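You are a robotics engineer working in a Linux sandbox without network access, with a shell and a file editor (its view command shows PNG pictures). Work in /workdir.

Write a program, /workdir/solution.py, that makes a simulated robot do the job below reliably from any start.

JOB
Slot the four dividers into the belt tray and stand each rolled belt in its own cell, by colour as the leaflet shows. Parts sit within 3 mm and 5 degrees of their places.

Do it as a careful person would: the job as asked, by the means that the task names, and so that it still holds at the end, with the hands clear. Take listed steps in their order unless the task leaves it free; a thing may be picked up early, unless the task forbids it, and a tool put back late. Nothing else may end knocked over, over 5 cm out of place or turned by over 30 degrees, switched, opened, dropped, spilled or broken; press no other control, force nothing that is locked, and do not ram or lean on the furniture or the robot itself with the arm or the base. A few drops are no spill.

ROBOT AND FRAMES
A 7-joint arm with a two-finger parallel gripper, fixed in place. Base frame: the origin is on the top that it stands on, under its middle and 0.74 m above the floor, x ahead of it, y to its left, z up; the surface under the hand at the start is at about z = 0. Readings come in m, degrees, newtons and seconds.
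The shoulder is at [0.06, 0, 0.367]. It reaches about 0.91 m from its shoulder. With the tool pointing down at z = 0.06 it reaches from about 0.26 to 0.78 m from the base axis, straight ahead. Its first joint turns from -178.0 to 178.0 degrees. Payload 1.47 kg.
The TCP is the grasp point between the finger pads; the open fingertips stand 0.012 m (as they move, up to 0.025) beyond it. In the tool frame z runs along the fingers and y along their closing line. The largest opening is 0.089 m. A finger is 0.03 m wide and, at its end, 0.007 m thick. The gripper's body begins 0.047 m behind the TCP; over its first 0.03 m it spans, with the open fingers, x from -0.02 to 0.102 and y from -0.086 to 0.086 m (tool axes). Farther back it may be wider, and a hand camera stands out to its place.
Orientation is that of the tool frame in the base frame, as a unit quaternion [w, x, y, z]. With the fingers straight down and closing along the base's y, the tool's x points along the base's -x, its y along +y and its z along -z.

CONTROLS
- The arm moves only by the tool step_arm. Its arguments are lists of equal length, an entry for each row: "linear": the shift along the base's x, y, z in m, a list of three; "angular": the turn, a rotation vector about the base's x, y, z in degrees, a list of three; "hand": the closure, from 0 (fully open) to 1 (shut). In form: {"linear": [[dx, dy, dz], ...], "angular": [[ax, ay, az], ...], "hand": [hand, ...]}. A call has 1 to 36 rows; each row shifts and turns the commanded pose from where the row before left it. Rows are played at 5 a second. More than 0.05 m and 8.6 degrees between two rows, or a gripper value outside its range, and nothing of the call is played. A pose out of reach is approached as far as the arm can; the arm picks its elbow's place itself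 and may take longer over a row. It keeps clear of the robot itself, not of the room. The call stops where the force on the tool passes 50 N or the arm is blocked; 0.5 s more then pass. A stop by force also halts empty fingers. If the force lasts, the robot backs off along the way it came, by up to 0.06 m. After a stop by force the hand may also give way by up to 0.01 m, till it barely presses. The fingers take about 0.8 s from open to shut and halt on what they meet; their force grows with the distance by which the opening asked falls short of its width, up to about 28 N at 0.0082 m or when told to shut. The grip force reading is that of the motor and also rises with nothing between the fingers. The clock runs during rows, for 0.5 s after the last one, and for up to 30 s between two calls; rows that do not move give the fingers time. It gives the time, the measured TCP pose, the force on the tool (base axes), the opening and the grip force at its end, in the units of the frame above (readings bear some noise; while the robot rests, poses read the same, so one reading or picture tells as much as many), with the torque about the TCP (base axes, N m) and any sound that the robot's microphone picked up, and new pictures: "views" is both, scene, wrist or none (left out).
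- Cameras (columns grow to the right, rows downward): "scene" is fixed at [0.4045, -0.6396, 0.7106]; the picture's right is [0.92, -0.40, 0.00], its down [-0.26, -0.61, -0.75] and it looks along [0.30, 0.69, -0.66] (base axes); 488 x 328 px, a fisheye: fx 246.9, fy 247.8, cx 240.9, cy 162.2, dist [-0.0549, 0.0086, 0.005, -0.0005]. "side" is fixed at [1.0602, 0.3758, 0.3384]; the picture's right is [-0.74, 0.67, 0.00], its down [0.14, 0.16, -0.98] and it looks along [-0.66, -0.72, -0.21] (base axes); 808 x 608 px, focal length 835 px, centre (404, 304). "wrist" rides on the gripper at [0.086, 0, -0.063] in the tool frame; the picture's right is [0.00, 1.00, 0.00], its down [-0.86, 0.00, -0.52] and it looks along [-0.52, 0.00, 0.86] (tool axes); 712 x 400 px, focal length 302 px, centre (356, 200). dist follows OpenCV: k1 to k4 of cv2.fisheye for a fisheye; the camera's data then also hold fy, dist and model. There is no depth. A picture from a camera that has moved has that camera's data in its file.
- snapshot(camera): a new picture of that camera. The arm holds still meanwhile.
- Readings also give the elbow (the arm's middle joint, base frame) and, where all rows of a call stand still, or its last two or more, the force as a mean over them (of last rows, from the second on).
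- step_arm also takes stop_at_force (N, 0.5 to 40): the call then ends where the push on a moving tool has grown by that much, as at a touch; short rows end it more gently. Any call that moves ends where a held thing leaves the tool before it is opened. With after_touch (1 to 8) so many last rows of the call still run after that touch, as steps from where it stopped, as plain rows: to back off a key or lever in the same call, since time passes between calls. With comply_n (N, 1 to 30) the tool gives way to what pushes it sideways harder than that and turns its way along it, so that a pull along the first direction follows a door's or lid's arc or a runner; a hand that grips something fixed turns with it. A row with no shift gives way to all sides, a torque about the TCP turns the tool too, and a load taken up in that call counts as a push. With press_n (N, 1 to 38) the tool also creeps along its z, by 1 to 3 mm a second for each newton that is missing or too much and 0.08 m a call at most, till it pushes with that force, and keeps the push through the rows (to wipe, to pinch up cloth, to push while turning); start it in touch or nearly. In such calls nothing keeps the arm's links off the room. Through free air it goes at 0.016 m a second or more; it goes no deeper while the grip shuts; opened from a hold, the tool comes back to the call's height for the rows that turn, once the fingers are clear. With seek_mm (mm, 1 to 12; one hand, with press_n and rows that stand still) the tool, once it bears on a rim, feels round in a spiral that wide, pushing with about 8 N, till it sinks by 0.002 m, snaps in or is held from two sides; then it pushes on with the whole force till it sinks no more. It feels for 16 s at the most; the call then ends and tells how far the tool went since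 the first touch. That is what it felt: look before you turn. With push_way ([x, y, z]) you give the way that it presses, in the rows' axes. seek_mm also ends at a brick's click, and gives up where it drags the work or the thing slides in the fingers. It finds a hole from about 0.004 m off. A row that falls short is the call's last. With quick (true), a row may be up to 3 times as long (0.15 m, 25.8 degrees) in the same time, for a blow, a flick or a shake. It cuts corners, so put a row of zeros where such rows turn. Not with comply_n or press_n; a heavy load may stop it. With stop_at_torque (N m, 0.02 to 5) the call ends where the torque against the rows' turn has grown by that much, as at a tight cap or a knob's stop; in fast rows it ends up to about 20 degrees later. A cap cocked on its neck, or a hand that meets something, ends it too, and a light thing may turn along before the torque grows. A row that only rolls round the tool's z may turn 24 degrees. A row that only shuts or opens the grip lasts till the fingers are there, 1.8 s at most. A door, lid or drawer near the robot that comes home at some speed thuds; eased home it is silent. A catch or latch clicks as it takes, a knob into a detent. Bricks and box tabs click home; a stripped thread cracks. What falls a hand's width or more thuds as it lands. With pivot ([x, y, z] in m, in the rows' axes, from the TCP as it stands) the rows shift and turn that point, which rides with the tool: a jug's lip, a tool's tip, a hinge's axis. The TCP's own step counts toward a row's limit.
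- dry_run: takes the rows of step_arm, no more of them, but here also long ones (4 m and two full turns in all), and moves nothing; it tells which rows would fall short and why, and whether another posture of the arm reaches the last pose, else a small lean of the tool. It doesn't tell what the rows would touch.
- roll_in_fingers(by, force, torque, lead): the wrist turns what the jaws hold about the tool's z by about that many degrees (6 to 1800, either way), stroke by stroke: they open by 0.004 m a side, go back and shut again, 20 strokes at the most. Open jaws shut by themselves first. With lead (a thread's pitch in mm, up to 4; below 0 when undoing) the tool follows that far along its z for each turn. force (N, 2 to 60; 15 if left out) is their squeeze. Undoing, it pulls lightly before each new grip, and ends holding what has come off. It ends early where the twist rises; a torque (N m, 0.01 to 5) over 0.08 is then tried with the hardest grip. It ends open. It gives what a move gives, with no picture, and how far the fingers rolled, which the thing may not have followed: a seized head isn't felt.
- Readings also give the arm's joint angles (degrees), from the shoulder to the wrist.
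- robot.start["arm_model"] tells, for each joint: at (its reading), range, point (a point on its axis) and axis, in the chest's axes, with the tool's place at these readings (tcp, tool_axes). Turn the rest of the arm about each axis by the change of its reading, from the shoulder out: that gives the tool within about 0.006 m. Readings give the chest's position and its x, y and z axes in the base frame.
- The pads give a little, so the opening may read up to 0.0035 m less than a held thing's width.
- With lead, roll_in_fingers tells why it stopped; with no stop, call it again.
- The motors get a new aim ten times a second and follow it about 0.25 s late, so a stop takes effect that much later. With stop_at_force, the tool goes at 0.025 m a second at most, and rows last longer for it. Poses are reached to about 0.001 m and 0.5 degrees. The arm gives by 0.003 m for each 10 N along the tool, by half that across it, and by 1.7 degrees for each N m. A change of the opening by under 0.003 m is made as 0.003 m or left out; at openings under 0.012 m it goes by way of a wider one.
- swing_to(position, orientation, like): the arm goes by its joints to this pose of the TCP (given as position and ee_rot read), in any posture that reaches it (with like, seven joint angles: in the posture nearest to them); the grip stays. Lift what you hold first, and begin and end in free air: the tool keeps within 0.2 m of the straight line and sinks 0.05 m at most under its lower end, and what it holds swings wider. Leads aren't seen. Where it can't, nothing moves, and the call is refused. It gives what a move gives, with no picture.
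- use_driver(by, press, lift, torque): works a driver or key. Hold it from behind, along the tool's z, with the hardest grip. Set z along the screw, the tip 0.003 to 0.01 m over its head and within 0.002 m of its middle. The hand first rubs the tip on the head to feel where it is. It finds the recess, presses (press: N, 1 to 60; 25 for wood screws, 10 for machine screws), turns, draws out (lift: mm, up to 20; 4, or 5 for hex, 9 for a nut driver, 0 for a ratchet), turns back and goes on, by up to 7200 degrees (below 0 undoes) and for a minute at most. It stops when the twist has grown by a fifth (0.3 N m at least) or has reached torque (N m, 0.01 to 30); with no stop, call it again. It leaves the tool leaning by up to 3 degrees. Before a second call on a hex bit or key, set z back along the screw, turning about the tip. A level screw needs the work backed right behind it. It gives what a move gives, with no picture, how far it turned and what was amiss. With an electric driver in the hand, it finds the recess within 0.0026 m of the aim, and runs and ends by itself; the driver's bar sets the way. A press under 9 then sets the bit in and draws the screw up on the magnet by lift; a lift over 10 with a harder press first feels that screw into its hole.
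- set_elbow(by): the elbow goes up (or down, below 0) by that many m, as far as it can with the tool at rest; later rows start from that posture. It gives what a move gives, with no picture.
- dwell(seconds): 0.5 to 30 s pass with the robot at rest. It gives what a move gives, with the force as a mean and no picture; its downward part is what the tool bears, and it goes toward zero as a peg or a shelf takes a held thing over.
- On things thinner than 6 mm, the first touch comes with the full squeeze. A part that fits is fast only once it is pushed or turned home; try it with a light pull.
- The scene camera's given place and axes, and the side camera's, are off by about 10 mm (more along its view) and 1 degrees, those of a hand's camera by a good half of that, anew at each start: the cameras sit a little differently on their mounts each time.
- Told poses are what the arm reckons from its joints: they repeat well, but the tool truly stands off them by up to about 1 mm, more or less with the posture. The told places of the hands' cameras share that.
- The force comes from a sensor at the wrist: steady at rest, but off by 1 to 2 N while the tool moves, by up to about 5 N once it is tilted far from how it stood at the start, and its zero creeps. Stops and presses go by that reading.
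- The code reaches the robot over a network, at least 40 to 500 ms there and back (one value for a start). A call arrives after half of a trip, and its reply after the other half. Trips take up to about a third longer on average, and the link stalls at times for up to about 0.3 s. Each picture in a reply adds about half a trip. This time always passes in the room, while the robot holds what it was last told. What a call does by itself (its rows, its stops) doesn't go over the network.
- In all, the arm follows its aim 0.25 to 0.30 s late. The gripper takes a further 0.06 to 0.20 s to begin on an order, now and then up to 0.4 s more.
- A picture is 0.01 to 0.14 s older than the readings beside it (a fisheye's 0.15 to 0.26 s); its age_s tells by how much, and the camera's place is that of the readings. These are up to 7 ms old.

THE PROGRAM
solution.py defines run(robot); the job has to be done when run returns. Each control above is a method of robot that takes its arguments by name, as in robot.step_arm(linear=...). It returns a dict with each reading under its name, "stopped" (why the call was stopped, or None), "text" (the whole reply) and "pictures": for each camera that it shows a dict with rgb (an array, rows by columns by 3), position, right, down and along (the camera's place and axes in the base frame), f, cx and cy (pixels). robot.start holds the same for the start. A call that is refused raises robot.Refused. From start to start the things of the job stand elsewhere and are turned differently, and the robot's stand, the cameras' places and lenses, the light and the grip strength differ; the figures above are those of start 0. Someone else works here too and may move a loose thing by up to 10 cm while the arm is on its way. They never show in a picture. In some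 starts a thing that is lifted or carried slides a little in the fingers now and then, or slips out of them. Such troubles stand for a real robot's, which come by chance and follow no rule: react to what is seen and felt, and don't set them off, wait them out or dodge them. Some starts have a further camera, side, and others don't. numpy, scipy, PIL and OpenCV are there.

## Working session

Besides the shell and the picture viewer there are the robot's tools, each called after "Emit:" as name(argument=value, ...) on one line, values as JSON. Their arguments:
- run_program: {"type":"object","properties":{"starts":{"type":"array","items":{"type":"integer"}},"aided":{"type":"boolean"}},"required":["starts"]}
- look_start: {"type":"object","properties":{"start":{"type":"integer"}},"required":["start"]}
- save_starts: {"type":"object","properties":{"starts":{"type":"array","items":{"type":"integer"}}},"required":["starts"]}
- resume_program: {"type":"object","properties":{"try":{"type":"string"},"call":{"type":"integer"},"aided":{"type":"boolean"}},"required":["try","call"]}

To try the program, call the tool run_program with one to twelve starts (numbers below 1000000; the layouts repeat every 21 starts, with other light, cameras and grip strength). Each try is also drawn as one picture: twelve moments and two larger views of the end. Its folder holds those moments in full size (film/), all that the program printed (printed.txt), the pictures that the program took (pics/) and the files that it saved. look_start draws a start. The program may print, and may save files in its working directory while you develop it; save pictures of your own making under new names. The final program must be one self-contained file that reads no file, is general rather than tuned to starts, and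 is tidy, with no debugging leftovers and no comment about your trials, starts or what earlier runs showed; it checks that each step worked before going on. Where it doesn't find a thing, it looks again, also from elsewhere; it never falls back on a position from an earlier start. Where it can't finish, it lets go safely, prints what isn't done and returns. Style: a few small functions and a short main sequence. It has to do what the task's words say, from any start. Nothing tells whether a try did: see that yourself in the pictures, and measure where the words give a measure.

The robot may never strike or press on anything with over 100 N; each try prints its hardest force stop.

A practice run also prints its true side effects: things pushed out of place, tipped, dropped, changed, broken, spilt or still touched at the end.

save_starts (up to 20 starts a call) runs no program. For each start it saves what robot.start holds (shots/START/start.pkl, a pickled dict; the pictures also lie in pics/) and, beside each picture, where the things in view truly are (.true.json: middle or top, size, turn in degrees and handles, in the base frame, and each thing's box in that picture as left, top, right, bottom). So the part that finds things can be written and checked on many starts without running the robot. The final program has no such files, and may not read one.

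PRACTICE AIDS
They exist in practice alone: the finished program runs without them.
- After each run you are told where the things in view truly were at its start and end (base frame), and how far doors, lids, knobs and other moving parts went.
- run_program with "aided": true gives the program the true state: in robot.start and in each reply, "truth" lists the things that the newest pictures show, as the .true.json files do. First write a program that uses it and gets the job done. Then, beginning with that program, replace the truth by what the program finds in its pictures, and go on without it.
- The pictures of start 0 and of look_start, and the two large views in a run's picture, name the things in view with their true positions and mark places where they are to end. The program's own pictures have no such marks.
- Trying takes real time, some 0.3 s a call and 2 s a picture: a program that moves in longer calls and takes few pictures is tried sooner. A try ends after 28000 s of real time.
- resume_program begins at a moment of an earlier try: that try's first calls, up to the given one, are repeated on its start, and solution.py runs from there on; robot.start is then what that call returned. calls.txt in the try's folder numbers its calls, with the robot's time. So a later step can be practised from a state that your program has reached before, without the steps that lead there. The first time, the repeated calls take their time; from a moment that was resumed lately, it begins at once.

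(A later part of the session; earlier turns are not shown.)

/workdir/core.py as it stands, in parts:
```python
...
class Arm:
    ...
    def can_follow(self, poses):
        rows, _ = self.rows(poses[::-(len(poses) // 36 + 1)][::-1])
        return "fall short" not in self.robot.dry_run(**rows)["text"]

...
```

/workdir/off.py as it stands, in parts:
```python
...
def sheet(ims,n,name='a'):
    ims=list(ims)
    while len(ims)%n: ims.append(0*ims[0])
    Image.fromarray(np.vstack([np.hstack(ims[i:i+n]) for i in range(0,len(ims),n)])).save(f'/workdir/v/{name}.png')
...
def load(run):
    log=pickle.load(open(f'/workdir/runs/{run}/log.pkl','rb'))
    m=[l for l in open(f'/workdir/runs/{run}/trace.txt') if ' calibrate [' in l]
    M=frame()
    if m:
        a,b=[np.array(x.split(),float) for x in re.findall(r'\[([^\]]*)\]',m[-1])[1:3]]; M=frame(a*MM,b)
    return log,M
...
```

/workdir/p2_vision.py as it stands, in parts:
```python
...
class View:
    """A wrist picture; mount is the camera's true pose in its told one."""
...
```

```bash
cd /workdir && cat p5_bench.py
```

```text
# ---------------------------------------------------------------- the bench

CRUISE = 0.18


class Bench:
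    """What is known of the things on the table, and the hand's ways among them."""

    def __init__(self, arm):
        self.arm, self.tray, self.board, self.white = arm, None, None, None
        self.parts = [Divider("long divider", LONG, 0, 0)] + [
            Divider(f"{name} short divider", SHORT, x, 90)
            for name, x in (("left", -PITCH), ("middle", 0), ("right", PITCH))]
        self.held = self.grasp = None

    def blocks(self, without=None):
        blocks = ROBOT_STAND + [Block(frame(), (9, 9), 0)]
        if self.tray is not None:
            blocks += [Block(self.tray @ frame(n * (d - TRAY_WALL / 2) + Z * TRAY_TOP),
                             (abs(n) * TRAY_WALL / 2 + t * h)[:2], 0) for n, t, d, h in rectangle_sides(TRAY_HALF)]
        if self.board is not None:
            blocks += [Block(raised(self.board, BOARD_TOP), BOARD_HALF, 0),
                       Block(leaflet_plane(self.board, -0.006) @ flat(y=0.155), (0.28, 0.16), 0)]
        return blocks + [part for part in self.parts if part.pose is not None and part is not without]

    def has_room(self, hands, points, room, without=None):
        return distance(self.blocks(without), np.vstack([apply(hand, points) for hand in hands])) > room

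    def over_tray(self, pose):
        return (abs(apply(inv(self.tray), pose[:3, 3])[:2]) < TRAY_HALF).all()

    def way_to(self, goal):
        """Up, across and down to the goal, clear of everything."""
        points = hand_points(self.arm.width)
        if self.held:
            points = np.vstack([points, apply(inv(self.grasp), self.held.body())])
        for height in np.arange(CRUISE, 0.36, 0.03):
            up, over = (raised(hand, max(0, height - hand[2, 3])) for hand in (self.arm.aim, goal))
            if self.has_room([up] + route(up, over), points, 0.02):
                break
        return route(self.arm.aim, up) + route(up, over) + route(over, goal)

    def travel(self, goals, beyond=None):
        """Go to the first goal that the arm can get to, and from which it could go on; gives its number."""
        arm = self.arm
        arm.rise_to(CRUISE)
        arm.raise_elbow()
        for fresh in (abs(arm.reply["joint angles"][4]) > 100, True) if goals else ():
            if fresh:
                arm.unwind(bearing(self.tray))
            for number, goal in enumerate(goals[:6]):
                way = self.way_to(goal)
                if arm.can_follow(way + ([beyond[number]] if beyond else [])):
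                    if not arm.play(way):
                        raise Trouble("the hand was stopped on its way")
                    return number
        raise Trouble("the hand can't get there")

    def look_from(self, hands):
        points = hand_points(self.arm.width)
        self.travel([hand for hand in hands if in_reach(hand, 25) and self.has_room([hand], points, 0.02)])
        return self.arm.look()

    def look_down_at(self, point, height, yaw=None):
        yaw = yaw_of(self.arm.aim @ FLIP) if yaw is None else yaw
        return self.look_from(camera_on(point, yaw + turn, height, tilt) for tilt in (31, 15, 45, 0)
                              for turn in (0, -45, 45, -90, 90, -135, 135))

    # ---- the tray, the board and the leaflet

    def find_tray(self):
        """Look round until the tray is in view."""
        first = bearing(self.arm.aim if self.tray is None else self.tray)
        for way in wrap(first + np.array([0, 45, -45, 90, -90, 135, -135])).clip(-140, 140):
            self.arm.unwind(way)
            found = search_tray(self.arm.look())
            if found.quality > 0.55:
                facing = bearing(found.pose) - 90 if self.tray is None else yaw_of(self.tray)
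                return self.move_tray(facing_like(on_table(found.pose), facing))
        raise Trouble("the tray isn't to be seen")

    def move_tray(self, pose):
        for part in self.parts:
            if part.pose is not None and self.tray is not None and self.over_tray(part.pose):
                part.pose = pose @ inv(self.tray) @ part.pose
        self.tray = pose

    def track_tray(self, views):
        found = fit(views, tray_edges, on_table(self.tray), (3, 3, 1, 0, 0, 1), (12, 8, 5, 3, 2))
        if found.quality < 0.4:
            return False
        self.move_tray(found.pose)
        return True

    def calibrate(self):
        """Find how the camera sits on the hand from views all round the tray; gives the view of the whole board."""
        middle, facing = apply(self.tray, 0.04 * Z), yaw_of(self.tray) + 90
        views = [self.look_down_at(middle, 0.38, facing)]
        nearest = facing + 90 * round(wrap(bearing(self.tray) - facing) / 90)
        for turn, x in ((-90, -0.07), (0, 0), (90, 0.07)):
            spot = apply(self.tray, (x, 0, 0.04))
            views.append(self.look_from(camera_on(spot, nearest + turn, far) for far in (0.21, 0.3)))
        found = fit_mount(views, self.tray)
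        if found.quality < 0.7:
            raise Trouble("the views of the tray don't agree")
        self.tray, self.arm.mount = found.pose, inv(views[0].told) @ views[0].pose
        views[0].remount(self.arm.mount)
        return views[0]

    def read_leaflet(self, overview):
        """Find the board and its leaflet, and learn from this which belt goes where."""
        found = search_board(overview)
        if found.quality < 0.3:
            raise Trouble("the board isn't to be seen")
        for turn, x in product((0, 180), (0.135, 0.05, 0.2)):
            self.board = facing_like(found.pose, yaw_of(self.tray) + turn)
            spot, facing = apply(self.board, (x, 0.177, 0.055)), yaw_of(self.board) - 90
            view = self.look_from(camera_on(spot, facing + way, 0.25) for way in (0, -20, 20, -40, 40, -70, 70))
            panel = search_panel(view, self.board)
            self.white, colours = read_panel(view, panel.pose) if panel.quality > 0.6 else (None, None)
            if colours:
                self.tray = facing_like(self.tray, yaw_of(self.board))
                self.parts[4:] = [Roll(colour, cell) for colour, cell in zip(colours, CELLS) if colour]
                return
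        raise Trouble("the leaflet isn't to be read")

    # ---- the parts

    def holes(self, view):
        """The hole of each colour's roll in the view."""
        plane = level_planes(view, BOARD_TOP + ROLL_TALL, 180)[0]
        return {list(HUES)[hue_misfits(ring_colour(view, hole.pose), self.white)[:-1].argmin()]: hole.pose
                for hole in search_holes(view, plane, min(0.55, 2 * view.pose[2, 3]))[::-1]
                if apply(inv(self.board), hole.pose[:3, 3])[1] < BOARD_HALF[1]}

    def scan(self, view):
        """Note the rolls in the view, and search it for any dividers whose place isn't known."""
        holes = self.holes(view)
        for roll in self.parts[4:]:
            if roll.colour in holes and (roll.pose is None or gap(roll.pose, holes[roll.colour])[0] > 0.015):
                roll.pose = holes[roll.colour]
        for length in (LONG, SHORT):
            missing = [part for part in self.parts[:4] if part.pose is None and part.length == length]
            fits = [missing[0].near(view, guess.pose) for guess in search_dividers(view, length)] if missing else []
            for found in sorted(fits, key=lambda found: -found.quality):
                if missing and found.quality > 0.62 and self.has_room([found.pose], missing[0].body() * (1, 0, 0), MM):
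                    missing.pop(0).pose = found.pose

    def floors(self, pose):
        """The heights of what a part at about this place may stand on."""
        return (TRAY_FLOOR,) if self.over_tray(pose) else (BOARD_TOP, 0)

    def measure_roll(self, view, hole):
        """A roll stands upright, or leans off the board's edge."""
        shape = roll_top_edges if self.over_tray(hole) else roll_edges
        found = fit_roll(view, hole, shape, [(floor + ROLL_TALL, 0 * Z) for floor in self.floors(hole)], STANDING)
        local = apply(inv(self.board), hole[:3, 3])
        leans = [(0.041, 21 * self.board[:3, :3] @ np.cross(Z, n)) for n, _, d, _ in rectangle_sides(BOARD_HALF)
                 if -0.02 < local @ n - d < 0.045]
        leaning = fit_roll(view, hole, shape, leans, IN_ANY_POSE)
        return leaning if leaning.quality > found.quality and tilt_of(leaning.pose) > 12 else found

    def measure(self, part, view):
        """The pose of a part that stands about where it was, or None."""
        if isinstance(part, Divider):
            found = best_of(part.near(view, raised(on_table(part.pose), floor + TALL))
                            for floor in self.floors(part.pose))
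        else:
            hole = self.holes(view).get(part.colour)
            found = best_of([] if hole is None else [self.measure_roll(view, hole)])
        return found.pose if found.quality > 0.55 else None

    def stations(self):
        """Views over the board and the table round it."""
        for x, y, turn in ((-0.22, -0.08, 0), (0.22, -0.08, 0), (0, 0, 0), (-0.3, -0.05, 90), (0.25, -0.05, 90),
                           (0, -0.2, 90)):
            yield self.look_down_at(apply(self.board, (x, y, 0.04)), 0.3, yaw_of(self.board) + 90 + turn)

    def take_stock(self, overview):
        self.scan(overview)
        stations = self.stations()
        for _ in range(2):
            if any(part.pose is None for part in self.parts):
                self.scan(next(stations))

    def confirm(self, part):
        """Look closely at where the part was last seen; True if it is there or thereabouts."""
        for _ in range(3):
            if part.pose is None:
                return False
            last = part.pose
            view = self.look_down_at(last[:3, 3], 0.19)
            part.pose = self.measure(part, view)
            if part.pose is not None and gap(last, part.pose)[0] < 0.03:
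                return True
            self.scan(view)
        return False

    def locate(self, part):
        stations = self.stations()
        while not self.confirm(part):
            view = next(stations, None)
            if view is None:
                raise Trouble(f"the {part.name} isn't to be seen")
            self.scan(view)
```

```bash
cd /workdir && cat p6_job.py; cat devrun.py hooks.py rec.py off.py
```

```text
# ---------------------------------------------------------------- the job

HOVER = 0.05
SPARE_SPOTS = ((0, 0.09, BOARD_TOP), (-0.2, -0.05, BOARD_TOP), (0.2, -0.02, BOARD_TOP), (-0.1, -0.2, 0), (0, -0.2, 0))
NUDGES = MM * np.array([(0, 0), (0, 0), (0.6, 0), (-0.6, 0), (0, 0.5), (0, -0.5), (0.7, 0.6), (-0.7, -0.6),
                        (0.7, -0.6), (-0.7, 0.6), (1.3, 0), (-1.3, 0), (0, 1.1), (0, -1.1)])


def above(part_pose, grasp):
    return part_pose @ flat(z=HOVER) @ grasp


def spare_places(bench, part):
    """Free places on the table where the part can be stood, in several turns."""
    places = [bench.board @ flat(x, y, z + part.tall, yaw) for (x, y, z), yaw in product(SPARE_SPOTS, range(0, 360, 90))]
    return [place for place in places if bench.has_room([place], part.body() * (1, 1, 0) - Z * 0.01, 0.008, part)]


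def plans(bench, part):
    """Grips that take the part to its seat, then those that take it to a spare place, each with that place."""
    points = np.vstack([hand_points(part.width), hand_points(part.opening)])

    def works(pose, hand):
        return in_reach(pose @ hand) and in_reach(above(pose, hand)) and bench.has_room([pose @ hand], points, MM, part)

    grips = [grip for grip in sorted(part.grips(), key=lambda grip: grip.cost) if works(part.pose @ grip.lean, grip.hand)]
    found = []
    for places, most in (([raised(bench.tray @ seat, part.drop) for seat in part.seats], 4), (spare_places(bench, part), 8)):
        for grip in grips:
            if len(found) < most and all(gap(grip.lean @ grip.hand, other.lean @ other.hand)[1] > 14 for other, _ in found):
                handiest = sorted(places, key=lambda place: abs(twist(place @ grip.hand)))
                found += islice(((grip, place) for place in handiest if works(place, grip.hand)), 1)
    return found


def pick_up(bench, part):
    """Take the part and lift it; gives where it is to go."""
    arm = bench.arm
    arm.grip(part.opening)
    bench.locate(part)
    options = plans(bench, part)
    grip, place = options[bench.travel([above(part.pose @ grip.lean, grip.hand) for grip, _ in options],
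                                       [part.pose @ grip.lean @ grip.hand for grip, _ in options])]
    found = part.near(arm.look(), part.pose)
    if found.quality < 0.45:
        raise Trouble(f"the {part.name} has moved")
    part.pose = found.pose
    hover, hand = above(part.pose @ grip.lean, grip.hand), part.pose @ grip.lean @ grip.hand
    arm.move(hover)
    reached = arm.move(hand, 0.005, stop_at_force=6)
    if reached:
        arm.grip(0)
    if not reached or not -0.004 < arm.width - part.width < 0.008:
        arm.grip(part.opening)
        arm.move(hover)
        raise Trouble(f"the fingers missed the {part.name}")
    bench.held, bench.grasp, part.pose = part, grip.hand, None
    arm.move(hover, 0.01)
    return place


def sight_in(bench, part, place):
    """Hover over the place and measure the held part and the tray; gives the hand's pose for setting it down."""
    arm, seat = bench.arm, inv(bench.tray) @ place
    for _ in range(3):
        if arm.width < part.width - 0.004:
            bench.held = None
            raise Trouble(f"the {part.name} slipped out")
        hover = above(place, bench.grasp)
        arm.move(hover, 0.02) if gap(arm.aim, hover)[0] < 0.03 else bench.travel([hover])
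        view = arm.look()
        found = part.in_hand(view, bench.grasp)
        if found.quality < 0.4:
            continue
        bench.grasp = inv(found.pose) @ view.tool
        if not bench.over_tray(place):
            return place @ bench.grasp
        view.cover(apply(found.pose, part.body()))
        if bench.track_tray([view]):
            return bench.tray @ seat @ bench.grasp
        bench.find_tray()
        place = bench.tray @ seat
    raise Trouble(f"the {part.name} and the tray aren't to be seen together")


def slot_in(bench, divider, place):
    """Lower the divider into its grooves, feeling for them, and press it home."""
    arm, seat = bench.arm, inv(bench.tray) @ place
    for nudge in NUDGES:
        goal = sight_in(bench, divider, bench.tray @ seat)
        goal = goal @ inv(bench.grasp) @ flat(*nudge) @ bench.grasp
        arm.settle(raised(goal, TALL + 0.002))
        goal = frame(arm.aim[:3, 3] - raised(goal, TALL + 0.002)[:3, 3]) @ goal
        if arm.move(raised(goal, TALL - 0.003), MM, stop_at_force=3):
            for wiggle in NUDGES[1:6]:
                arm.move(raised(goal @ flat(*wiggle), -0.003), 0.002, stop_at_force=8)
                if arm.tool[2, 3] < goal[2, 3] + 0.003:
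                    return
        arm.rise_to(goal[2, 3] + HOVER, 0.01)
    raise Trouble(f"the {divider.name} doesn't go in")


def set_down(bench, part, place):
    """Lower the part until it stands, or until the fingertips are just over the tray's rim."""
    arm, seat = bench.arm, inv(bench.tray) @ raised(place, -part.drop * bench.over_tray(place))
    for _ in range(3):
        goal = sight_in(bench, part, bench.tray @ seat)
        lowest = apply(goal, hand_points(part.width))[:, 2].min()
        goal = raised(goal, max(-MM, TRAY_TOP + MM - lowest) if bench.over_tray(place) else -MM)
        arm.move(raised(goal, 0.035))
        arm.move(raised(goal, 0.008), 0.005, stop_at_force=4) and arm.move(goal, 0.002, stop_at_force=4)
        if arm.tool[2, 3] < goal[2, 3] + 0.006:
            return
        arm.rise_to(goal[2, 3] + HOVER, 0.01)
    raise Trouble(f"the {part.name} doesn't go down")


def let_go(bench):
    arm, part = bench.arm, bench.held
    arm.grip(part.opening)
    bench.held, part.pose = None, arm.tool @ inv(bench.grasp)
    arm.move(raised(arm.aim, HOVER), 0.015)


def lay_aside(bench):
    """Put down what is held: at a spare place if the hand gets there, else on what lies under it."""
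    arm = bench.arm
    with suppress(Trouble):
        bench.travel([hand for hand in (above(place, bench.grasp) for place in spare_places(bench, bench.held))
                      if in_reach(hand)])
    arm.move(raised(arm.aim, bench.held.tall - (arm.aim @ inv(bench.grasp))[2, 3]), 0.005, stop_at_force=4)
    let_go(bench)


def is_home(bench, part, within=(0.0016, 3)):
    return part.pose is not None and np.less(gap(part.pose, part.seat_like(part.pose, bench.tray)), within).all()


def inspect(bench, parts):
    """Measure the tray and these parts in it from two sides."""
    spot = apply(bench.tray, TRAY_TOP * Z)
    facing = yaw_of(bench.tray) + 45 + 90 * round(wrap(bearing(bench.tray) - yaw_of(bench.tray) - 90) / 90)
    views = [bench.look_from(camera_on(spot, facing + turn, far, tilt) for far in (0.22, 0.28) for tilt in (20, 0, 31))
             for turn in (0, 90)]
    if not bench.track_tray(views):
        bench.find_tray()
        raise Trouble("the tray has moved")
    for part in parts:
        if part.pose is not None:
            shape = roll_top_edges if isinstance(part, Roll) else part.edges
            found = fit(views, shape, part.pose, (2, 2, 2, 1, 1, 3), (6, 4, 3, 2, 2))
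            part.pose = found.pose if found.quality > 0.4 else None


def put_home(bench, part):
    """Take the part to its seat, or on its way there, and see where it has come to stand."""
    arm = bench.arm
    place = pick_up(bench, part) if bench.held is None else part.seat_like(arm.tool @ inv(bench.grasp), bench.tray)
    (slot_in if isinstance(part, Divider) and bench.over_tray(place) else set_down)(bench, part, place)
    let_go(bench)
    view = arm.look()
    if bench.over_tray(place):
        bench.track_tray([view])
    part.pose = bench.measure(part, view)
    if not is_home(bench, part, (0.003, 6)):
        raise Trouble(f"the {part.name} isn't in its place yet")


def persist(step, *arguments, tries=8):
    for remaining in reversed(range(tries)):
        try:
            return step(*arguments)
        except Trouble as trouble:
            if not remaining:
                raise
            print(f"Going on, as {trouble}.")


def fill(bench, parts):
    """Put these parts home, again if need be, until they are seen to sit right."""
    for _ in range(4):
        for part in parts:
            if not is_home(bench, part):
                persist(put_home, bench, part)
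        persist(inspect, bench, parts, tries=3)
        if all(is_home(bench, part) for part in parts):
            return
    raise Trouble("not all parts sit right")


def survey(bench):
    bench.find_tray()
    overview = bench.calibrate()
    bench.read_leaflet(overview)
    bench.take_stock(overview)


def run(robot):
    bench = Bench(Arm(robot))
    try:
        persist(survey, bench, tries=3)
        fill(bench, bench.parts[:1])
        fill(bench, bench.parts[:4])
        fill(bench, bench.parts)
    except Trouble as trouble:
        if bench.held:
            lay_aside(bench)
        left = [part.name for part in bench.parts if not is_home(bench, part)] + ["belts"] * (len(bench.parts) == 4)
        print(f"Stopped, as {trouble}. Not done: {', '.join(left)}.")
    bench.arm.rise_to(CRUISE)
"""Runs core.run with a trace of the main steps in trace.txt and all calls in log.pkl."""
import sys, time, pickle, traceback, functools, shutil
sys.path.insert(0,'/workdir')
import numpy as np, core as C
from rec import Recorder
np.set_printoptions(suppress=True,precision=2,linewidth=200)
def P(p):
    return 'None' if p is None else '[%.1f %.1f %.1f y%.1f t%.1f]'%(*(p[:3,3]*1000),C.yaw_of(p),C.tilt_of(p))
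def H(p): return P(p@C.FLIP)
def run(robot):
    r=Recorder(robot); out=open('trace.txt','w'); S={'b':None}; t0=time.process_time(); shutil.copy('/workdir/core.py','core_used.py')
    def say(*a):
        b=S['b']; print('%3d %5.0fs'%(len(r.log)-1,b.arm.reply['time_s'] if b else 0),*a,file=out,flush=True)
    def rel(p): 
        b=S['b']; return P(None if p is None else C.inv(b.tray)@p)
    def hook(owner,name,after=None,before=None):
        f=getattr(owner,name)
        @functools.wraps(f)
        def g(*a,**k):
            if before: before(*a,**k)
            try: v=f(*a,**k)
            except C.Trouble as e:
                if not getattr(e,'said',0): say('  TROUBLE in',name,':',e); e.said=1
                raise
            if after: after(v,*a,**k)
            return v
        setattr(owner,name,g)
    hook(C.Bench,'__init__',lambda v,b,*a:S.update(b=b))
    exec(open('/workdir/hooks.py').read(),dict(globals(),**locals()))
    try: C.run(r)
    except BaseException: traceback.print_exc(file=out); traceback.print_exc(limit=-2)
    finally:
        say('cpu %.0f'%(time.process_time()-t0)); r.save(); out.close()
B=C.Bench
hook(B,'find_tray',lambda v,b:say('find_tray',P(b.tray)))
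hook(B,'calibrate',lambda v,b:say('calibrate',P(b.tray),b.arm.mount[:3,3]*1000,C.turn_of(b.arm.mount)))
hook(B,'read_leaflet',lambda v,b,*a:say('leaflet',rel(b.board),[p.name[:3] for p in b.parts[4:]]))
hook(B,'scan',lambda v,b,*a:say('scan',*[p.name[:3]+('-' if p.pose is None else str((C.apply(C.inv(b.tray),p.pose[:3,3])[:2]*1000).astype(int))) for p in b.parts]))
hook(B,'measure',lambda v,b,p,*a:say('  measure',p.name,rel(v),'q%.2f'%S['q']))
hook(B,'track_tray',lambda v,b,*a:say('  tray',v,P(b.tray),'q%.2f'%S['q']))
hook(B,'travel',lambda v,b,*a:v and say('  travel took option',v))
hook(C,'fit',lambda v,*a:S.update(q=v.quality))
hook(C,'best_of',lambda v,*a:S.update(q=v.quality))
hook(C,'put_home',None,lambda b,p:say('== PART',p.name))
def _g(v,b,p):
    say('  plans',len(v),*['(%.1f %s l%.0f %s)'%(g.cost,H(g.hand),C.tilt_of(g.lean),'seat' if b.over_tray(pl) else 'spare') for g,pl in v[:2]])
hook(C,'plans',_g)
hook(C.Arm,'unwind',lambda v,a,w:say('  unwind',a.reply['joint angles']))
hook(C,'pick_up',lambda v,b,p:say('  picked w',b.arm.width,b.arm.reply['ft_force'],b.arm.reply['joint angles']))
def _h(v,p,view,grasp):
    d=grasp@C.inv(view.tool)@v.pose; say('  in_hand d',d[:3,3]*1000,C.turn_of(d),'q%.2f'%v.quality)
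hook(C.Part,'in_hand',_h)
hook(C.Arm,'settle',lambda v,a,g:say('  settle',(a.tool-g)[:3,3]*1000))
def _p(v,a,poses,**k):
    if not v or 'stop_at_force' in k: say('    play',v,k.get('stop_at_force',''),'dz %.1f'%((a.tool-poses[-1])[2,3]*1000),a.reply['ft_force'],a.reply['ft_torque'],(a.reply['stopped'] or '')[:50] or ('' if v else 'SHORT'))
hook(C.Arm,'play',_p)
hook(C,'sight_in'); hook(C,'slot_in'); hook(C,'set_down'); hook(B,'locate')
def _i(v,b,parts):
    for p in parts:
        if p.pose is None: say('  inspect',p.name,'NONE'); continue
        seat=min(p.seats,key=lambda s:C.gap(b.tray@s,p.pose)[1]); d=C.inv(b.tray@seat)@p.pose
        say('  inspect',p.name,d[:3,3]*1000,C.turn_of(d),'ok' if C.is_home(b,p) else 'OFF')
hook(C,'inspect',_i)
hook(C,'put_home')
def _n(v,p,view,guess):
    if sys._getframe(2).f_code.co_name=='pick_up': d=C.inv(guess)@v.pose; say('  hover d',d[:3,3]*1000,C.turn_of(d),'q%.2f'%v.quality)
hook(C.Part,'near',_n)
import pickle, time
class Budget(BaseException): pass
class Recorder:
    """Wraps the robot and keeps every call and reply."""
    def __init__(s, robot, most=900):
        s._r=robot; s.start=robot.start; s.Refused=robot.Refused; s.log=[('start',{},robot.start)]; s.most=most; s.t0=time.time()
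    def __getattr__(s,name):
        f=getattr(s._r,name)
        def call(**k):
            if len(s.log)>s.most or time.time()-s.t0>1200: raise Budget()
            r=f(**k); s.log.append((name,k,r)); return r
        return call
    def save(s): pickle.dump(s.log,open('log.pkl','wb'))
import pickle,sys,time
from core import *
from PIL import Image
np.set_printoptions(suppress=True,precision=2,linewidth=200)
def tagged(run):
    log=pickle.load(open(f'/workdir/runs/{run}/log.pkl','rb'))
    truth={}
    for n,k,r in log:
        for t in r.get('truth',[]): truth[t['name'] if t['name']!='short divider' else 's%.2f%.2f'%tuple(t['centre'][:2])]=t
    return [(r['tag'],r) for n,k,r in log if r.get('tag')],truth
def draw(view,items,scale=1):
    im=view.rgb.copy(); im[view.free==0]=im[view.free==0]*0.6+[0,0,100]
    im=cv2.resize(im.clip(0,255).astype(np.uint8),None,fx=scale,fy=scale,interpolation=cv2.INTER_CUBIC)
    for shape,pose in items:
        e=shape(apply(inv(pose),view.pose[:3,3]))
        for u in (view.pixels(apply(pose,e.at))+0.5)*scale-0.5:
            if abs(u).max()<1e4: cv2.circle(im,tuple(np.round(u).astype(int)),0 if scale<2 else 1,(0,255,0),-1)
    return im
def sheet(ims,n,name='a'):
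    ims=list(ims)
    while len(ims)%n: ims.append(0*ims[0])
    Image.fromarray(np.vstack([np.hstack(ims[i:i+n]) for i in range(0,len(ims),n)])).save(f'/workdir/v/{name}.png')
def err(pose,t):
    return np.r_[(pose[:2,3]-t['centre'][:2])*1000,wrap(2*(yaw_of(pose)-t['yaw']))/2]
import re,glob,os
def load(run):
    log=pickle.load(open(f'/workdir/runs/{run}/log.pkl','rb'))
    m=[l for l in open(f'/workdir/runs/{run}/trace.txt') if ' calibrate [' in l]
    M=frame()
    if m:
        a,b=[np.array(x.split(),float) for x in re.findall(r'\[([^\]]*)\]',m[-1])[1:3]]; M=frame(a*MM,b)
    return log,M
def thing(r,name): return [t for t in r['truth'] if name in t['name']]
def roll_pose(t): return flat(*t['centre'][:2],round(t['centre'][2]+0.0172,3),t['yaw'])@flat(-0.002,0.0008)
def crop(v,items,point,half=70,scale=3):
    im=draw(v,items,scale); u=(v.pixels(point)*scale).astype(int); h=half*scale
    im=cv2.copyMakeBorder(im,h,h,h,h,0); u=u.clip(0,np.array([712,400])*scale)
    return im[u[1]:u[1]+2*h,u[0]:u[0]+2*h]
```

```bash
cd /workdir && ls runs | tr '\n' ' '; echo; cat t15.py; cat slides.py; grep -n "PART\|in_hand\|play\|TROUBLE\|plans" runs/012_start9/trace.txt | cut -c1-170 | head -70
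```

```text
003_start1 004_start1 005_start1 006_start1 007_start2 007_start3 007_start4 007_start7 007_start8 007_start9 008_start2 009_start1 010_start1 011_start2 011_start3 011_start4 011_start5 012_start10 012_start11 012_start12 012_start13 012_start4 012_start5 012_start6 012_start7 012_start8 012_start9 
from off import *
rng=np.random.default_rng(0)
for run in ('010_start1','011_start2','011_start3','011_start5'):
    log,M=load(run); L=[l for l in open(f'runs/{run}/trace.txt')]
    for j,l in enumerate(L):
        if 'picked' not in l: continue
        i0=int(l.split()[0]); name=[x for x in L[:j] if 'PART' in x][-1].split('PART')[1].strip()
        if 'divider' not in name: continue
        ih=max(i for i in range(i0) if log[i][2].get('pictures')); i1=min(i for i in range(i0,len(log)) if log[i][2].get('pictures'))
        d=Divider('l',LONG if 'long' in name else SHORT,0,0); vh=View(log[ih][2],M); tool=told_pose(log[i0-1][2])
        t=min(thing(log[ih][2],name.split()[-2]),key=lambda t:np.linalg.norm(t['centre']-tool[:3,3])); tp=flat(*t['centre'][:2],t['centre'][2]+0.014,t['yaw']); tp=facing_like(tp,yaw_of(tool@FLIP))
        f=d.near(vh,tp); G=inv(f.pose)@tool; v=View(log[i1][2],M); g=d.in_hand(v,G); e=G@inv(v.tool)@g.pose
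        bad=[]
        for k in range(6):
            s=frame((rng.normal()*.003,0,-abs(rng.normal())*.003),Y*rng.normal()*4); h=d.in_hand(v,G@s); x=inv(g.pose)@h.pose; bad.append('%.1f/%.1f/%.1f'%(apply(x,-Z*TALL)[0]*1000,x[2,3]*1000,turn_of(x)[1]))
        print(run[4:],name[:5],'hover',(inv(tp)@f.pose)[:2,3]*1000,'q%.2f'%f.quality,'hand',e[:3,3]*1000,turn_of(e)[1:],'q%.2f'%g.quality,*bad)
"""Prints what the truth did while held, and moves of things that were not held."""
from off import *
for run in sys.argv[1:]:
    log,M=load(run); prev={}; held=None; print('==',run)
    for i,(n,k,r) in enumerate(log):
        if 'truth' not in r or 'position' not in r: continue
        tool=told_pose(r); w=r['gripper_width']; closed=r.get('grasp_force',0)>5 and w>0.003
        things=[t for t in r['truth'] if 'roll' in t['name'] or 'divider' in t['name']]
        if closed and things:
            if held is not None: things=[t for t in things if t['name']==name] or things
            t=min(things,key=lambda t:np.linalg.norm(t['centre']-tool[:3,3]))
            s=np.r_[apply(inv(tool),t['centre'])*1000,wrap(t['yaw']-yaw_of(tool@FLIP)),t['tilt']]
            if held is None: held=s; name=t['name']
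            elif abs(s-held)[:3].max()>1.9 or abs(wrap(s-held)[3])>1.9:
                print(' %d %.0fs'%(i,r['time_s']),name[:6],'d',(s-held).round(1),'tilt',t['tilt'],'z %.3f'%tool[2,3],'w',w); held=s
        else:
            if held is not None and k.get('hand',[0])[-1]==1: print(' %d %.0fs'%(i,r['time_s']),name,'LOST',r.get('stopped'),r['text'][-120:].replace('\n',' '))
            held=None
        for t in r['truth']:
            nm=t['name']
            if nm=='short divider': continue
            c=np.array(t['centre'])
            if nm in prev and np.linalg.norm(c-prev[nm])>0.005 and not (np.linalg.norm(c-tool[:3,3])<0.05) and np.linalg.norm(prev[nm]-ptool)>0.05: print(' %d %.0fs'%(i,r['time_s']),'MOVED',nm,(c-prev[nm])*1000,'hand %.0f mm away'%(1000*np.linalg.norm(prev[nm]-tool[:3,3])),t['tilt'])
            prev[nm]=c
        ptool=tool[:3,3]
6: 21    32s == PART long divider
8: 26    60s   plans 8 (0.0 [-6.5 0.0 11.0 y-0.0 t15.0] l0 seat) (0.0 [6.5 -0.0 11.0 y180.0 t15.0] l0 seat)
10: 35    76s     play True 6 dz -0.9 [0.4, 0.0, 0.2] [0.0, 0.09, 0.05] 
12: 41    83s   in_hand d [ 0.67 -0.15  0.99] [ 0.   -0.18 -0.03] q0.58
15: 44    87s     play True 3 dz -0.2 [0.2, 0.1, -0.2] [-0.02, 0.07, 0.03] 
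16: 45    91s     play False 8 dz 3.6 [0.2, 0.0, -0.1] [-0.04, 0.07, 0.03] stopped in row 15: the force on the tool changed b
21: 56   105s == PART left short divider
23: 61   110s   plans 8 (0.0 [17.5 0.0 11.0 y-0.0 t15.0] l0 seat) (0.0 [-17.5 -0.0 11.0 y180.0 t15.0] l0 seat)
25: 70   122s     play True 6 dz -0.3 [-0.2, -0.2, -0.2] [0.04, -0.01, -0.05] 
27: 76   133s   in_hand d [ 8.31 -0.   -0.45] [-0.01  2.67  0.01] q0.70
30: 78   136s     play True 3 dz 1.1 [1.1, -1.2, 3.4] [0.11, 0.2, 0.03] 
31: 79   138s     play False 8 dz 19.0 [0.5, 0.2, 1.6] [0.02, 0.05, 0.04] stopped in row 8: the force on the tool changed by
32: 80   140s     play False 8 dz 18.8 [-0.6, -0.3, 1.6] [-0.01, 0.04, 0.02] stopped in row 4: the force on the tool changed by
33: 81   141s     play False 8 dz 19.3 [0.3, -0.3, 0.9] [0.0, 0.07, 0.04] stopped in row 4: the force on the tool changed by
34: 82   142s     play False 8 dz 19.0 [0.2, 0.0, 1.3] [0.01, 0.06, 0.03] stopped in row 4: the force on the tool changed by
35: 83   144s     play False 8 dz 19.0 [-0.5, 0.3, 1.3] [-0.04, 0.04, 0.01] stopped in row 4: the force on the tool changed by
36: 86   147s   in_hand d [-5.88 -0.1  -1.35] [-0.   -0.43 -0.03] q0.56
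39: 89   151s     play True 3 dz -0.1 [0.3, 0.3, 0.1] [-0.04, 0.02, 0.02] 
40: 90   154s     play False 8 dz 12.7 [0.1, 0.2, 0.8] [-0.04, 0.01, 0.0] stopped in row 12: the force on the tool changed b
41: 91   155s     play False 8 dz 12.6 [0.0, 0.1, 0.8] [-0.03, 0.01, 0.01] stopped in row 4: the force on the tool changed by
42: 92   157s     play False 8 dz 13.0 [-0.1, 0.2, 1.2] [0.01, 0.02, 0.03] stopped in row 4: the force on the tool changed by
43: 93   158s     play False 8 dz 12.7 [0.3, -0.2, 1.2] [0.0, 0.06, 0.03] stopped in row 4: the force on the tool changed by
44: 94   159s     play False 8 dz 12.6 [0.0, 0.3, 0.9] [-0.02, 0.02, 0.01] stopped in row 4: the force on the tool changed by
45: 97   162s   in_hand d [ 0.32 -0.03 -0.  ] [ 0.    0.   -0.01] q0.65
48:102   169s     play True 3 dz 0.0 [0.0, 0.3, 0.1] [-0.04, -0.02, 0.03] 
49:103   172s     play False 8 dz 12.9 [0.2, 0.3, 1.1] [-0.04, 0.02, 0.01] stopped in row 11: the force on the tool changed b
50:104   173s     play False 8 dz 12.6 [0.1, 0.0, 0.9] [-0.02, 0.01, 0.02] stopped in row 4: the force on the tool changed by
51:105   174s     play False 8 dz 13.0 [0.2, 0.1, 0.8] [-0.03, 0.03, 0.0] stopped in row 4: the force on the tool changed by
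52:106   176s     play False 8 dz 12.7 [0.2, 0.0, 0.9] [-0.04, 0.03, 0.01] stopped in row 4: the force on the tool changed by
53:107   177s     play False 8 dz 12.8 [0.1, 0.2, 0.7] [-0.03, -0.01, 0.01] stopped in row 4: the force on the tool changed by
54:110   180s   in_hand d [ 0.09  0.03 -0.  ] [0.   0.   0.02] q0.41
57:115   187s     play True 3 dz -0.5 [0.1, 0.2, 0.0] [-0.03, -0.01, 0.01] 
58:116   190s     play False 8 dz 12.5 [0.1, -0.2, 0.5] [-0.02, 0.04, 0.01] stopped in row 12: the force on the tool changed b
59:117   191s     play False 8 dz 12.4 [0.7, 0.0, 1.4] [-0.04, 0.0, 0.01] stopped in row 4: the force on the tool changed by
60:118   192s     play False 8 dz 12.8 [0.2, 0.2, 1.2] [-0.02, 0.01, 0.02] stopped in row 3: the force on the tool changed by
61:119   194s     play False 8 dz 12.6 [1.1, -0.1, 1.3] [-0.05, 0.0, -0.01] stopped in row 4: the force on the tool changed by
62:120   195s     play False 8 dz 12.6 [-0.5, 0.1, 1.8] [0.0, 0.02, 0.0] stopped in row 4: the force on the tool changed by
63:123   198s   in_hand d [ 0.01  0.   -0.  ] [0. 0. 0.] q0.41
66:128   204s     play True 3 dz -0.4 [0.2, 0.2, 0.0] [-0.02, 0.0, 0.02] 
67:129   207s     play False 8 dz 12.4 [0.4, -0.3, 0.6] [0.02, 0.04, 0.03] stopped in row 11: the force on the tool changed b
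68:130   208s     play False 8 dz 12.2 [0.0, 0.0, 1.0] [-0.03, 0.01, 0.02] stopped in row 4: the force on the tool changed by
69:131   210s     play False 8 dz 12.6 [-0.3, 0.3, 1.1] [-0.01, -0.01, 0.02] stopped in row 4: the force on the tool changed by
70:132   211s     play False 8 dz 12.4 [0.0, 0.0, 1.2] [0.0, 0.02, 0.02] stopped in row 3: the force on the tool changed by
71:133   212s     play False 8 dz 12.4 [-0.3, 0.2, 1.1] [-0.01, 0.0, 0.03] stopped in row 4: the force on the tool changed by
72:136   216s   in_hand d [ 0.03 -0.01  0.  ] [-0. -0. -0.] q0.40
75:139   220s     play True 3 dz 0.1 [-0.1, 0.1, 0.1] [0.01, -0.04, 0.03] 
76:140   222s     play False 8 dz 13.3 [0.0, 1.2, 0.9] [0.03, 0.01, -0.05] stopped in row 10: the force on the tool changed b
77:141   223s     play False 8 dz 13.2 [0.4, 0.9, 0.9] [0.0, 0.02, -0.04] stopped in row 3: the force on the tool changed by
78:142   224s     play False 8 dz 13.5 [0.4, 0.7, 1.0] [0.01, 0.04, -0.05] stopped in row 3: the force on the tool changed by
79:143   226s     play False 8 dz 13.3 [0.0, 0.2, 1.0] [-0.03, 0.01, 0.02] stopped in row 3: the force on the tool changed by
80:144   227s     play False 8 dz 13.3 [-0.1, 0.0, 0.9] [-0.01, 0.0, 0.02] stopped in row 4: the force on the tool changed by
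81:147   230s   in_hand d [-0.21 -0.02  0.  ] [-0.   -0.   -0.01] q0.57
84:152   237s     play True 3 dz -0.1 [-0.6, 1.3, 0.7] [-0.01, -0.04, 0.05] 
85:153   239s     play False 8 dz 13.2 [-0.8, 0.5, 1.3] [-0.03, -0.01, 0.03] stopped in row 11: the force on the tool changed b
86:154   241s     play False 8 dz 13.0 [-0.6, 0.1, 0.8] [-0.03, -0.01, 0.03] stopped in row 4: the force on the tool changed by
87:155   242s     play False 8 dz 13.4 [-0.2, 0.2, 0.8] [-0.03, -0.02, 0.03] stopped in row 3: the force on the tool changed by
88:156   243s     play False 8 dz 13.1 [-0.5, 0.0, 1.0] [-0.03, -0.03, 0.02] stopped in row 3: the force on the tool changed by
89:157   244s     play False 8 dz 13.1 [-0.1, 0.1, 0.7] [-0.03, -0.02, 0.02] stopped in row 3: the force on the tool changed by
90:160   247s   in_hand d [0.03 0.02 0.  ] [-0.   -0.    0.01] q0.40
93:165   254s     play True 3 dz -0.3 [-0.1, 0.3, -0.1] [-0.05, -0.04, 0.03] 
94:166   256s     play False 8 dz 12.9 [-0.5, 0.6, 0.6] [0.02, 0.01, 0.03] stopped in row 10: the force on the tool changed b
95:167   258s     play False 8 dz 12.7 [-0.5, 0.4, 1.0] [0.01, 0.04, 0.03] stopped in row 4: the force on the tool changed by
96:168   259s     play False 8 dz 13.1 [-0.2, 0.2, 1.0] [-0.02, 0.01, 0.03] stopped in row 4: the force on the tool changed by
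97:169   260s     play False 8 dz 12.9 [-0.2, 0.3, 0.9] [-0.02, -0.05, 0.03] stopped in row 3: the force on the tool changed by
98:170   262s     play False 8 dz 12.9 [0.0, 0.0, 1.0] [-0.03, 0.0, 0.02] stopped in row 4: the force on the tool changed by
99:173   265s   in_hand d [-0.02 -0.02  0.  ] [-0.  0. -0.] q0.50
102:176   269s     play True 3 dz 0.1 [-0.4, 0.5, 0.2] [0.01, -0.02, 0.04] 
103:177   272s     play False 8 dz 12.4 [0.1, 0.2, 1.3] [0.0, -0.01, 0.05] stopped in row 12: the force on the tool changed b
104:178   273s     play False 8 dz 12.2 [-0.2, 0.2, 1.4] [0.0, -0.02, 0.05] stopped in row 3: the force on the tool changed by
105:179   275s     play False 8 dz 12.7 [0.1, -0.2, 0.7] [0.03, -0.04, 0.07] stopped in row 4: the force on the tool changed by
```

```bash
cd /workdir && nproc; free -g; ls start0/pics; cat start0/pics/000_wrist.json | head -50
```

```text
2
               total        used        free      shared  buff/cache   available
Mem:               3           0           3           0           0           3
Swap:              0           0           0
000_scene.json
000_scene.png
000_side.json
000_side.png
000_wrist.json
000_wrist.png
{"position": [-0.0329, -0.5009, 0.3189], "right": [0.0006, 1.0, 0.0003], "down": [0.8565, -0.0007, 0.5162], "along": [0.5162, -0.0, -0.8565], "f": 302.2, "cx": 356.0, "cy": 200.0, "age_s": 0.034}
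```

```bash
cd /workdir && cat > t16.py <<'EOF'
from off import *
log,M=load('012_start9')
ims=[]
for i in (65,76):
    for j in range(i,i-5,-1):
        if log[j][2].get('pictures'):
            v=View(log[j][2],M); ims.append(cv2.resize(v.rgb.astype(np.uint8),None,fx=1.5,fy=1.5,interpolation=cv2.INTER_CUBIC)); print(j); break
sheet(ims,1)
EOF
python3 t16.py
```

```text
61
76
```

View /workdir/v/a.png

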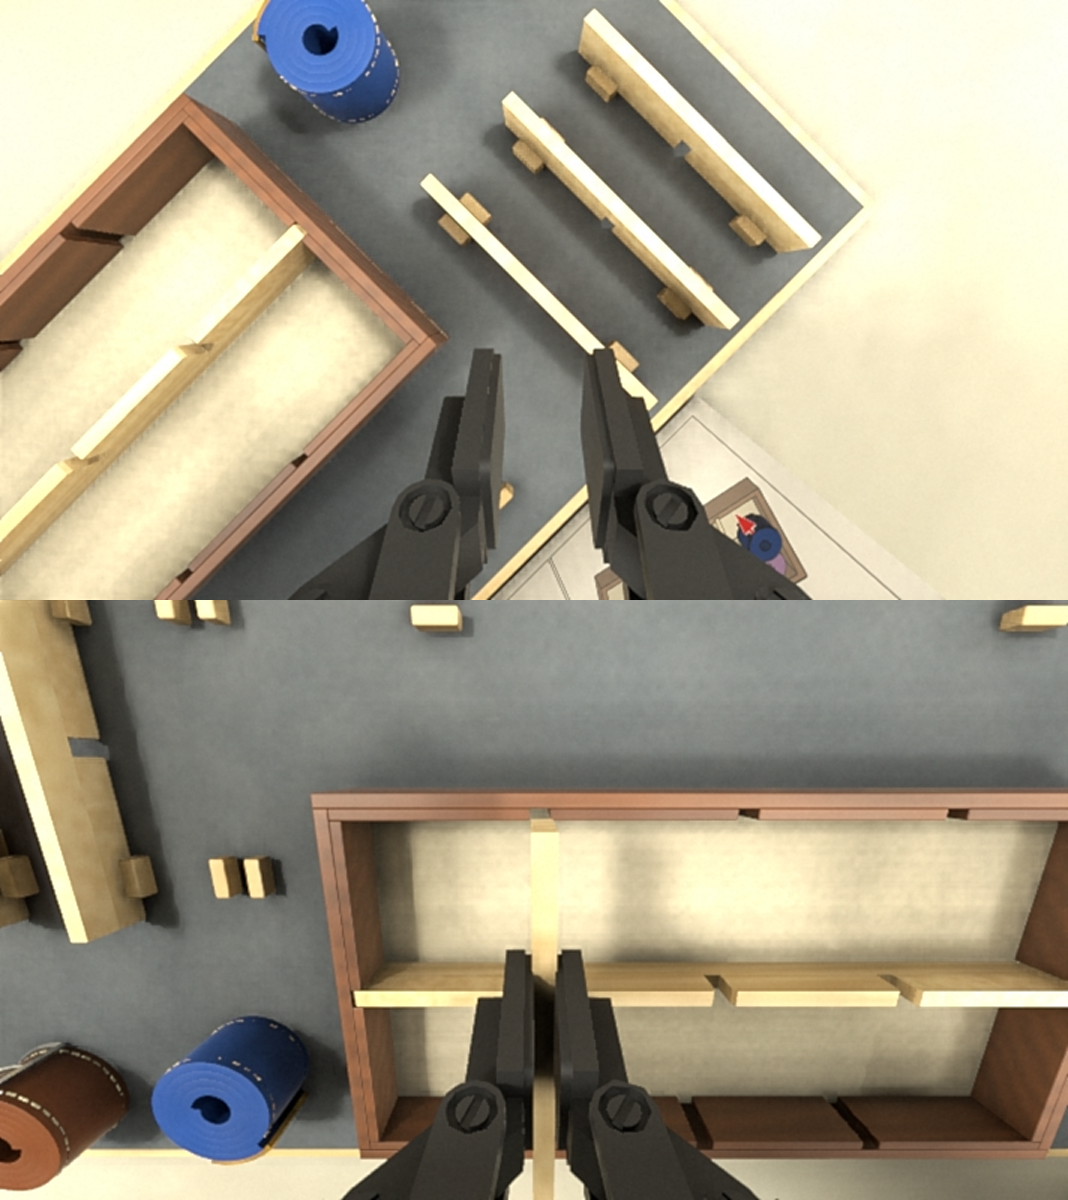

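```bash
cd /workdir && tail -22 runs/012_start7/trace.txt | cut -c1-200 && cat > t17.py <<'EOF'
from off import *
log,M=load('012_start7')
n=0
for i,(nm,k,r) in enumerate(log):
    if nm=='dry_run' and 'fall short' in r['text']:
        n+=1
        if n<14: print(i,len(k['linear']),r['text'][:330].replace('\n',' '))
print(n)
EOF
python3 t17.py
```

```text
220   342s   tray True [255.8 320.0 0.1 y-90.1 t0.0] q0.72
222   345s     play True 4 dz 0.0 [0.2, -0.2, -0.6] [0.03, 0.02, -0.01] 
223   347s     play True 4 dz -0.6 [0.0, -0.1, -0.6] [0.0, -0.01, -0.02] 
226   350s   tray True [255.7 320.0 0.2 y-90.1 t0.0] q0.70
226   350s   measure red belt [34.2 34.6 51.8 y-59.8 t0.0] q0.85
226   350s == PART yellow belt
228   352s   TROUBLE in travel : the hand can't get there
228   352s == PART yellow belt
229   353s   TROUBLE in travel : the hand can't get there
229   353s == PART yellow belt
230   354s   TROUBLE in travel : the hand can't get there
230   354s == PART yellow belt
231   355s   TROUBLE in travel : the hand can't get there
231   355s == PART yellow belt
232   356s   TROUBLE in travel : the hand can't get there
232   356s == PART yellow belt
233   357s   TROUBLE in travel : the hand can't get there
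233   357s == PART yellow belt
234   358s   TROUBLE in travel : the hand can't get there
234   358s == PART yellow belt
235   358s   TROUBLE in travel : the hand can't get there
235   358s cpu 34
0
```

```bash
cd /workdir && cat > t18.py <<'EOF'
import json,glob,numpy as np
for s in range(21):
    f=sorted(glob.glob(f'shots/{s}/pics/*scene*.true.json'))
    t=json.load(open(f[0])); t=t if isinstance(t,list) else t.get('things',t)
    r=[(np.hypot(*x['centre'][:2]),x) for x in t if 'roll' in x['name'] or 'divider' in x['name']]
    r.sort(key=lambda a:a[0])
    print(s,len(r),'near',[(x['name'][:6],np.round(x['centre'][:2],3).tolist()) for d,x in r[:2]],'far',[(x['name'][:6],round(d,3)) for d,x in r[-1:]])
print([x['name'] for x in t])
EOF
python3 t18.py
```

```text
0 11 near [('yellow', [0.181, -0.198]), ('green ', [0.105, -0.299])] far [('short ', np.float64(0.789))]
1 11 near [('yellow', [0.198, 0.131]), ('green ', [0.267, 0.07])] far [('short ', np.float64(0.745))]
2 11 near [('yellow', [0.181, -0.198]), ('green ', [0.103, -0.248])] far [('short ', np.float64(0.789))]
3 11 near [('yellow', [0.268, -0.012]), ('green ', [0.295, -0.112])] far [('short ', np.float64(0.789))]
4 11 near [('yellow', [0.198, 0.181]), ('green ', [0.288, 0.129])] far [('short ', np.float64(0.789))]
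5 11 near [('yellow', [0.198, 0.181]), ('green ', [0.275, 0.114])] far [('short ', np.float64(0.789))]
6 11 near [('yellow', [0.198, 0.131]), ('green ', [0.288, 0.079])] far [('short ', np.float64(0.745))]
7 11 near [('yellow', [0.198, 0.081]), ('green ', [0.277, 0.03])] far [('short ', np.float64(0.701))]
8 11 near [('green ', [0.225, 0.101]), ('yellow', [0.198, 0.181])] far [('short ', np.float64(0.789))]
9 11 near [('green ', [0.234, -0.09]), ('yellow', [0.268, -0.012])] far [('short ', np.float64(0.789))]
10 11 near [('yellow', [0.198, 0.181]), ('green ', [0.302, 0.122])] far [('short ', np.float64(0.789))]
11 11 near [('yellow', [0.181, -0.198]), ('green ', [0.129, -0.288])] far [('short ', np.float64(0.789))]
12 11 near [('yellow', [0.181, -0.198]), ('green ', [0.114, -0.274])] far [('short ', np.float64(0.789))]
13 11 near [('green ', [0.228, 0.105]), ('yellow', [0.198, 0.181])] far [('short ', np.float64(0.789))]
14 11 near [('yellow', [0.198, 0.131]), ('green ', [0.288, 0.079])] far [('short ', np.float64(0.745))]
15 11 near [('yellow', [0.198, 0.181]), ('green ', [0.288, 0.129])] far [('short ', np.float64(0.789))]
16 11 near [('yellow', [0.198, 0.181]), ('green ', [0.255, 0.103])] far [('short ', np.float64(0.789))]
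17 11 near [('yellow', [0.198, 0.131]), ('green ', [0.277, 0.111])] far [('short ', np.float64(0.745))]
18 11 near [('yellow', [0.181, -0.198]), ('green ', [0.123, -0.322])] far [('short ', np.float64(0.789))]
19 11 near [('yellow', [0.198, 0.131]), ('green ', [0.273, 0.067])] far [('short ', np.float64(0.745))]
20 11 near [('yellow', [0.213, 0.232]), ('green ', [0.288, 0.129])] far [('short ', np.float64(0.789))]
['long divider', 'short divider', 'short divider', 'short divider', 'purple belt roll', 'brown belt roll', 'red belt roll', 'yellow belt roll', 'blue belt roll', 'green belt roll', 'white belt roll', 'belt tray', 'belt board', 'leaflet']
```

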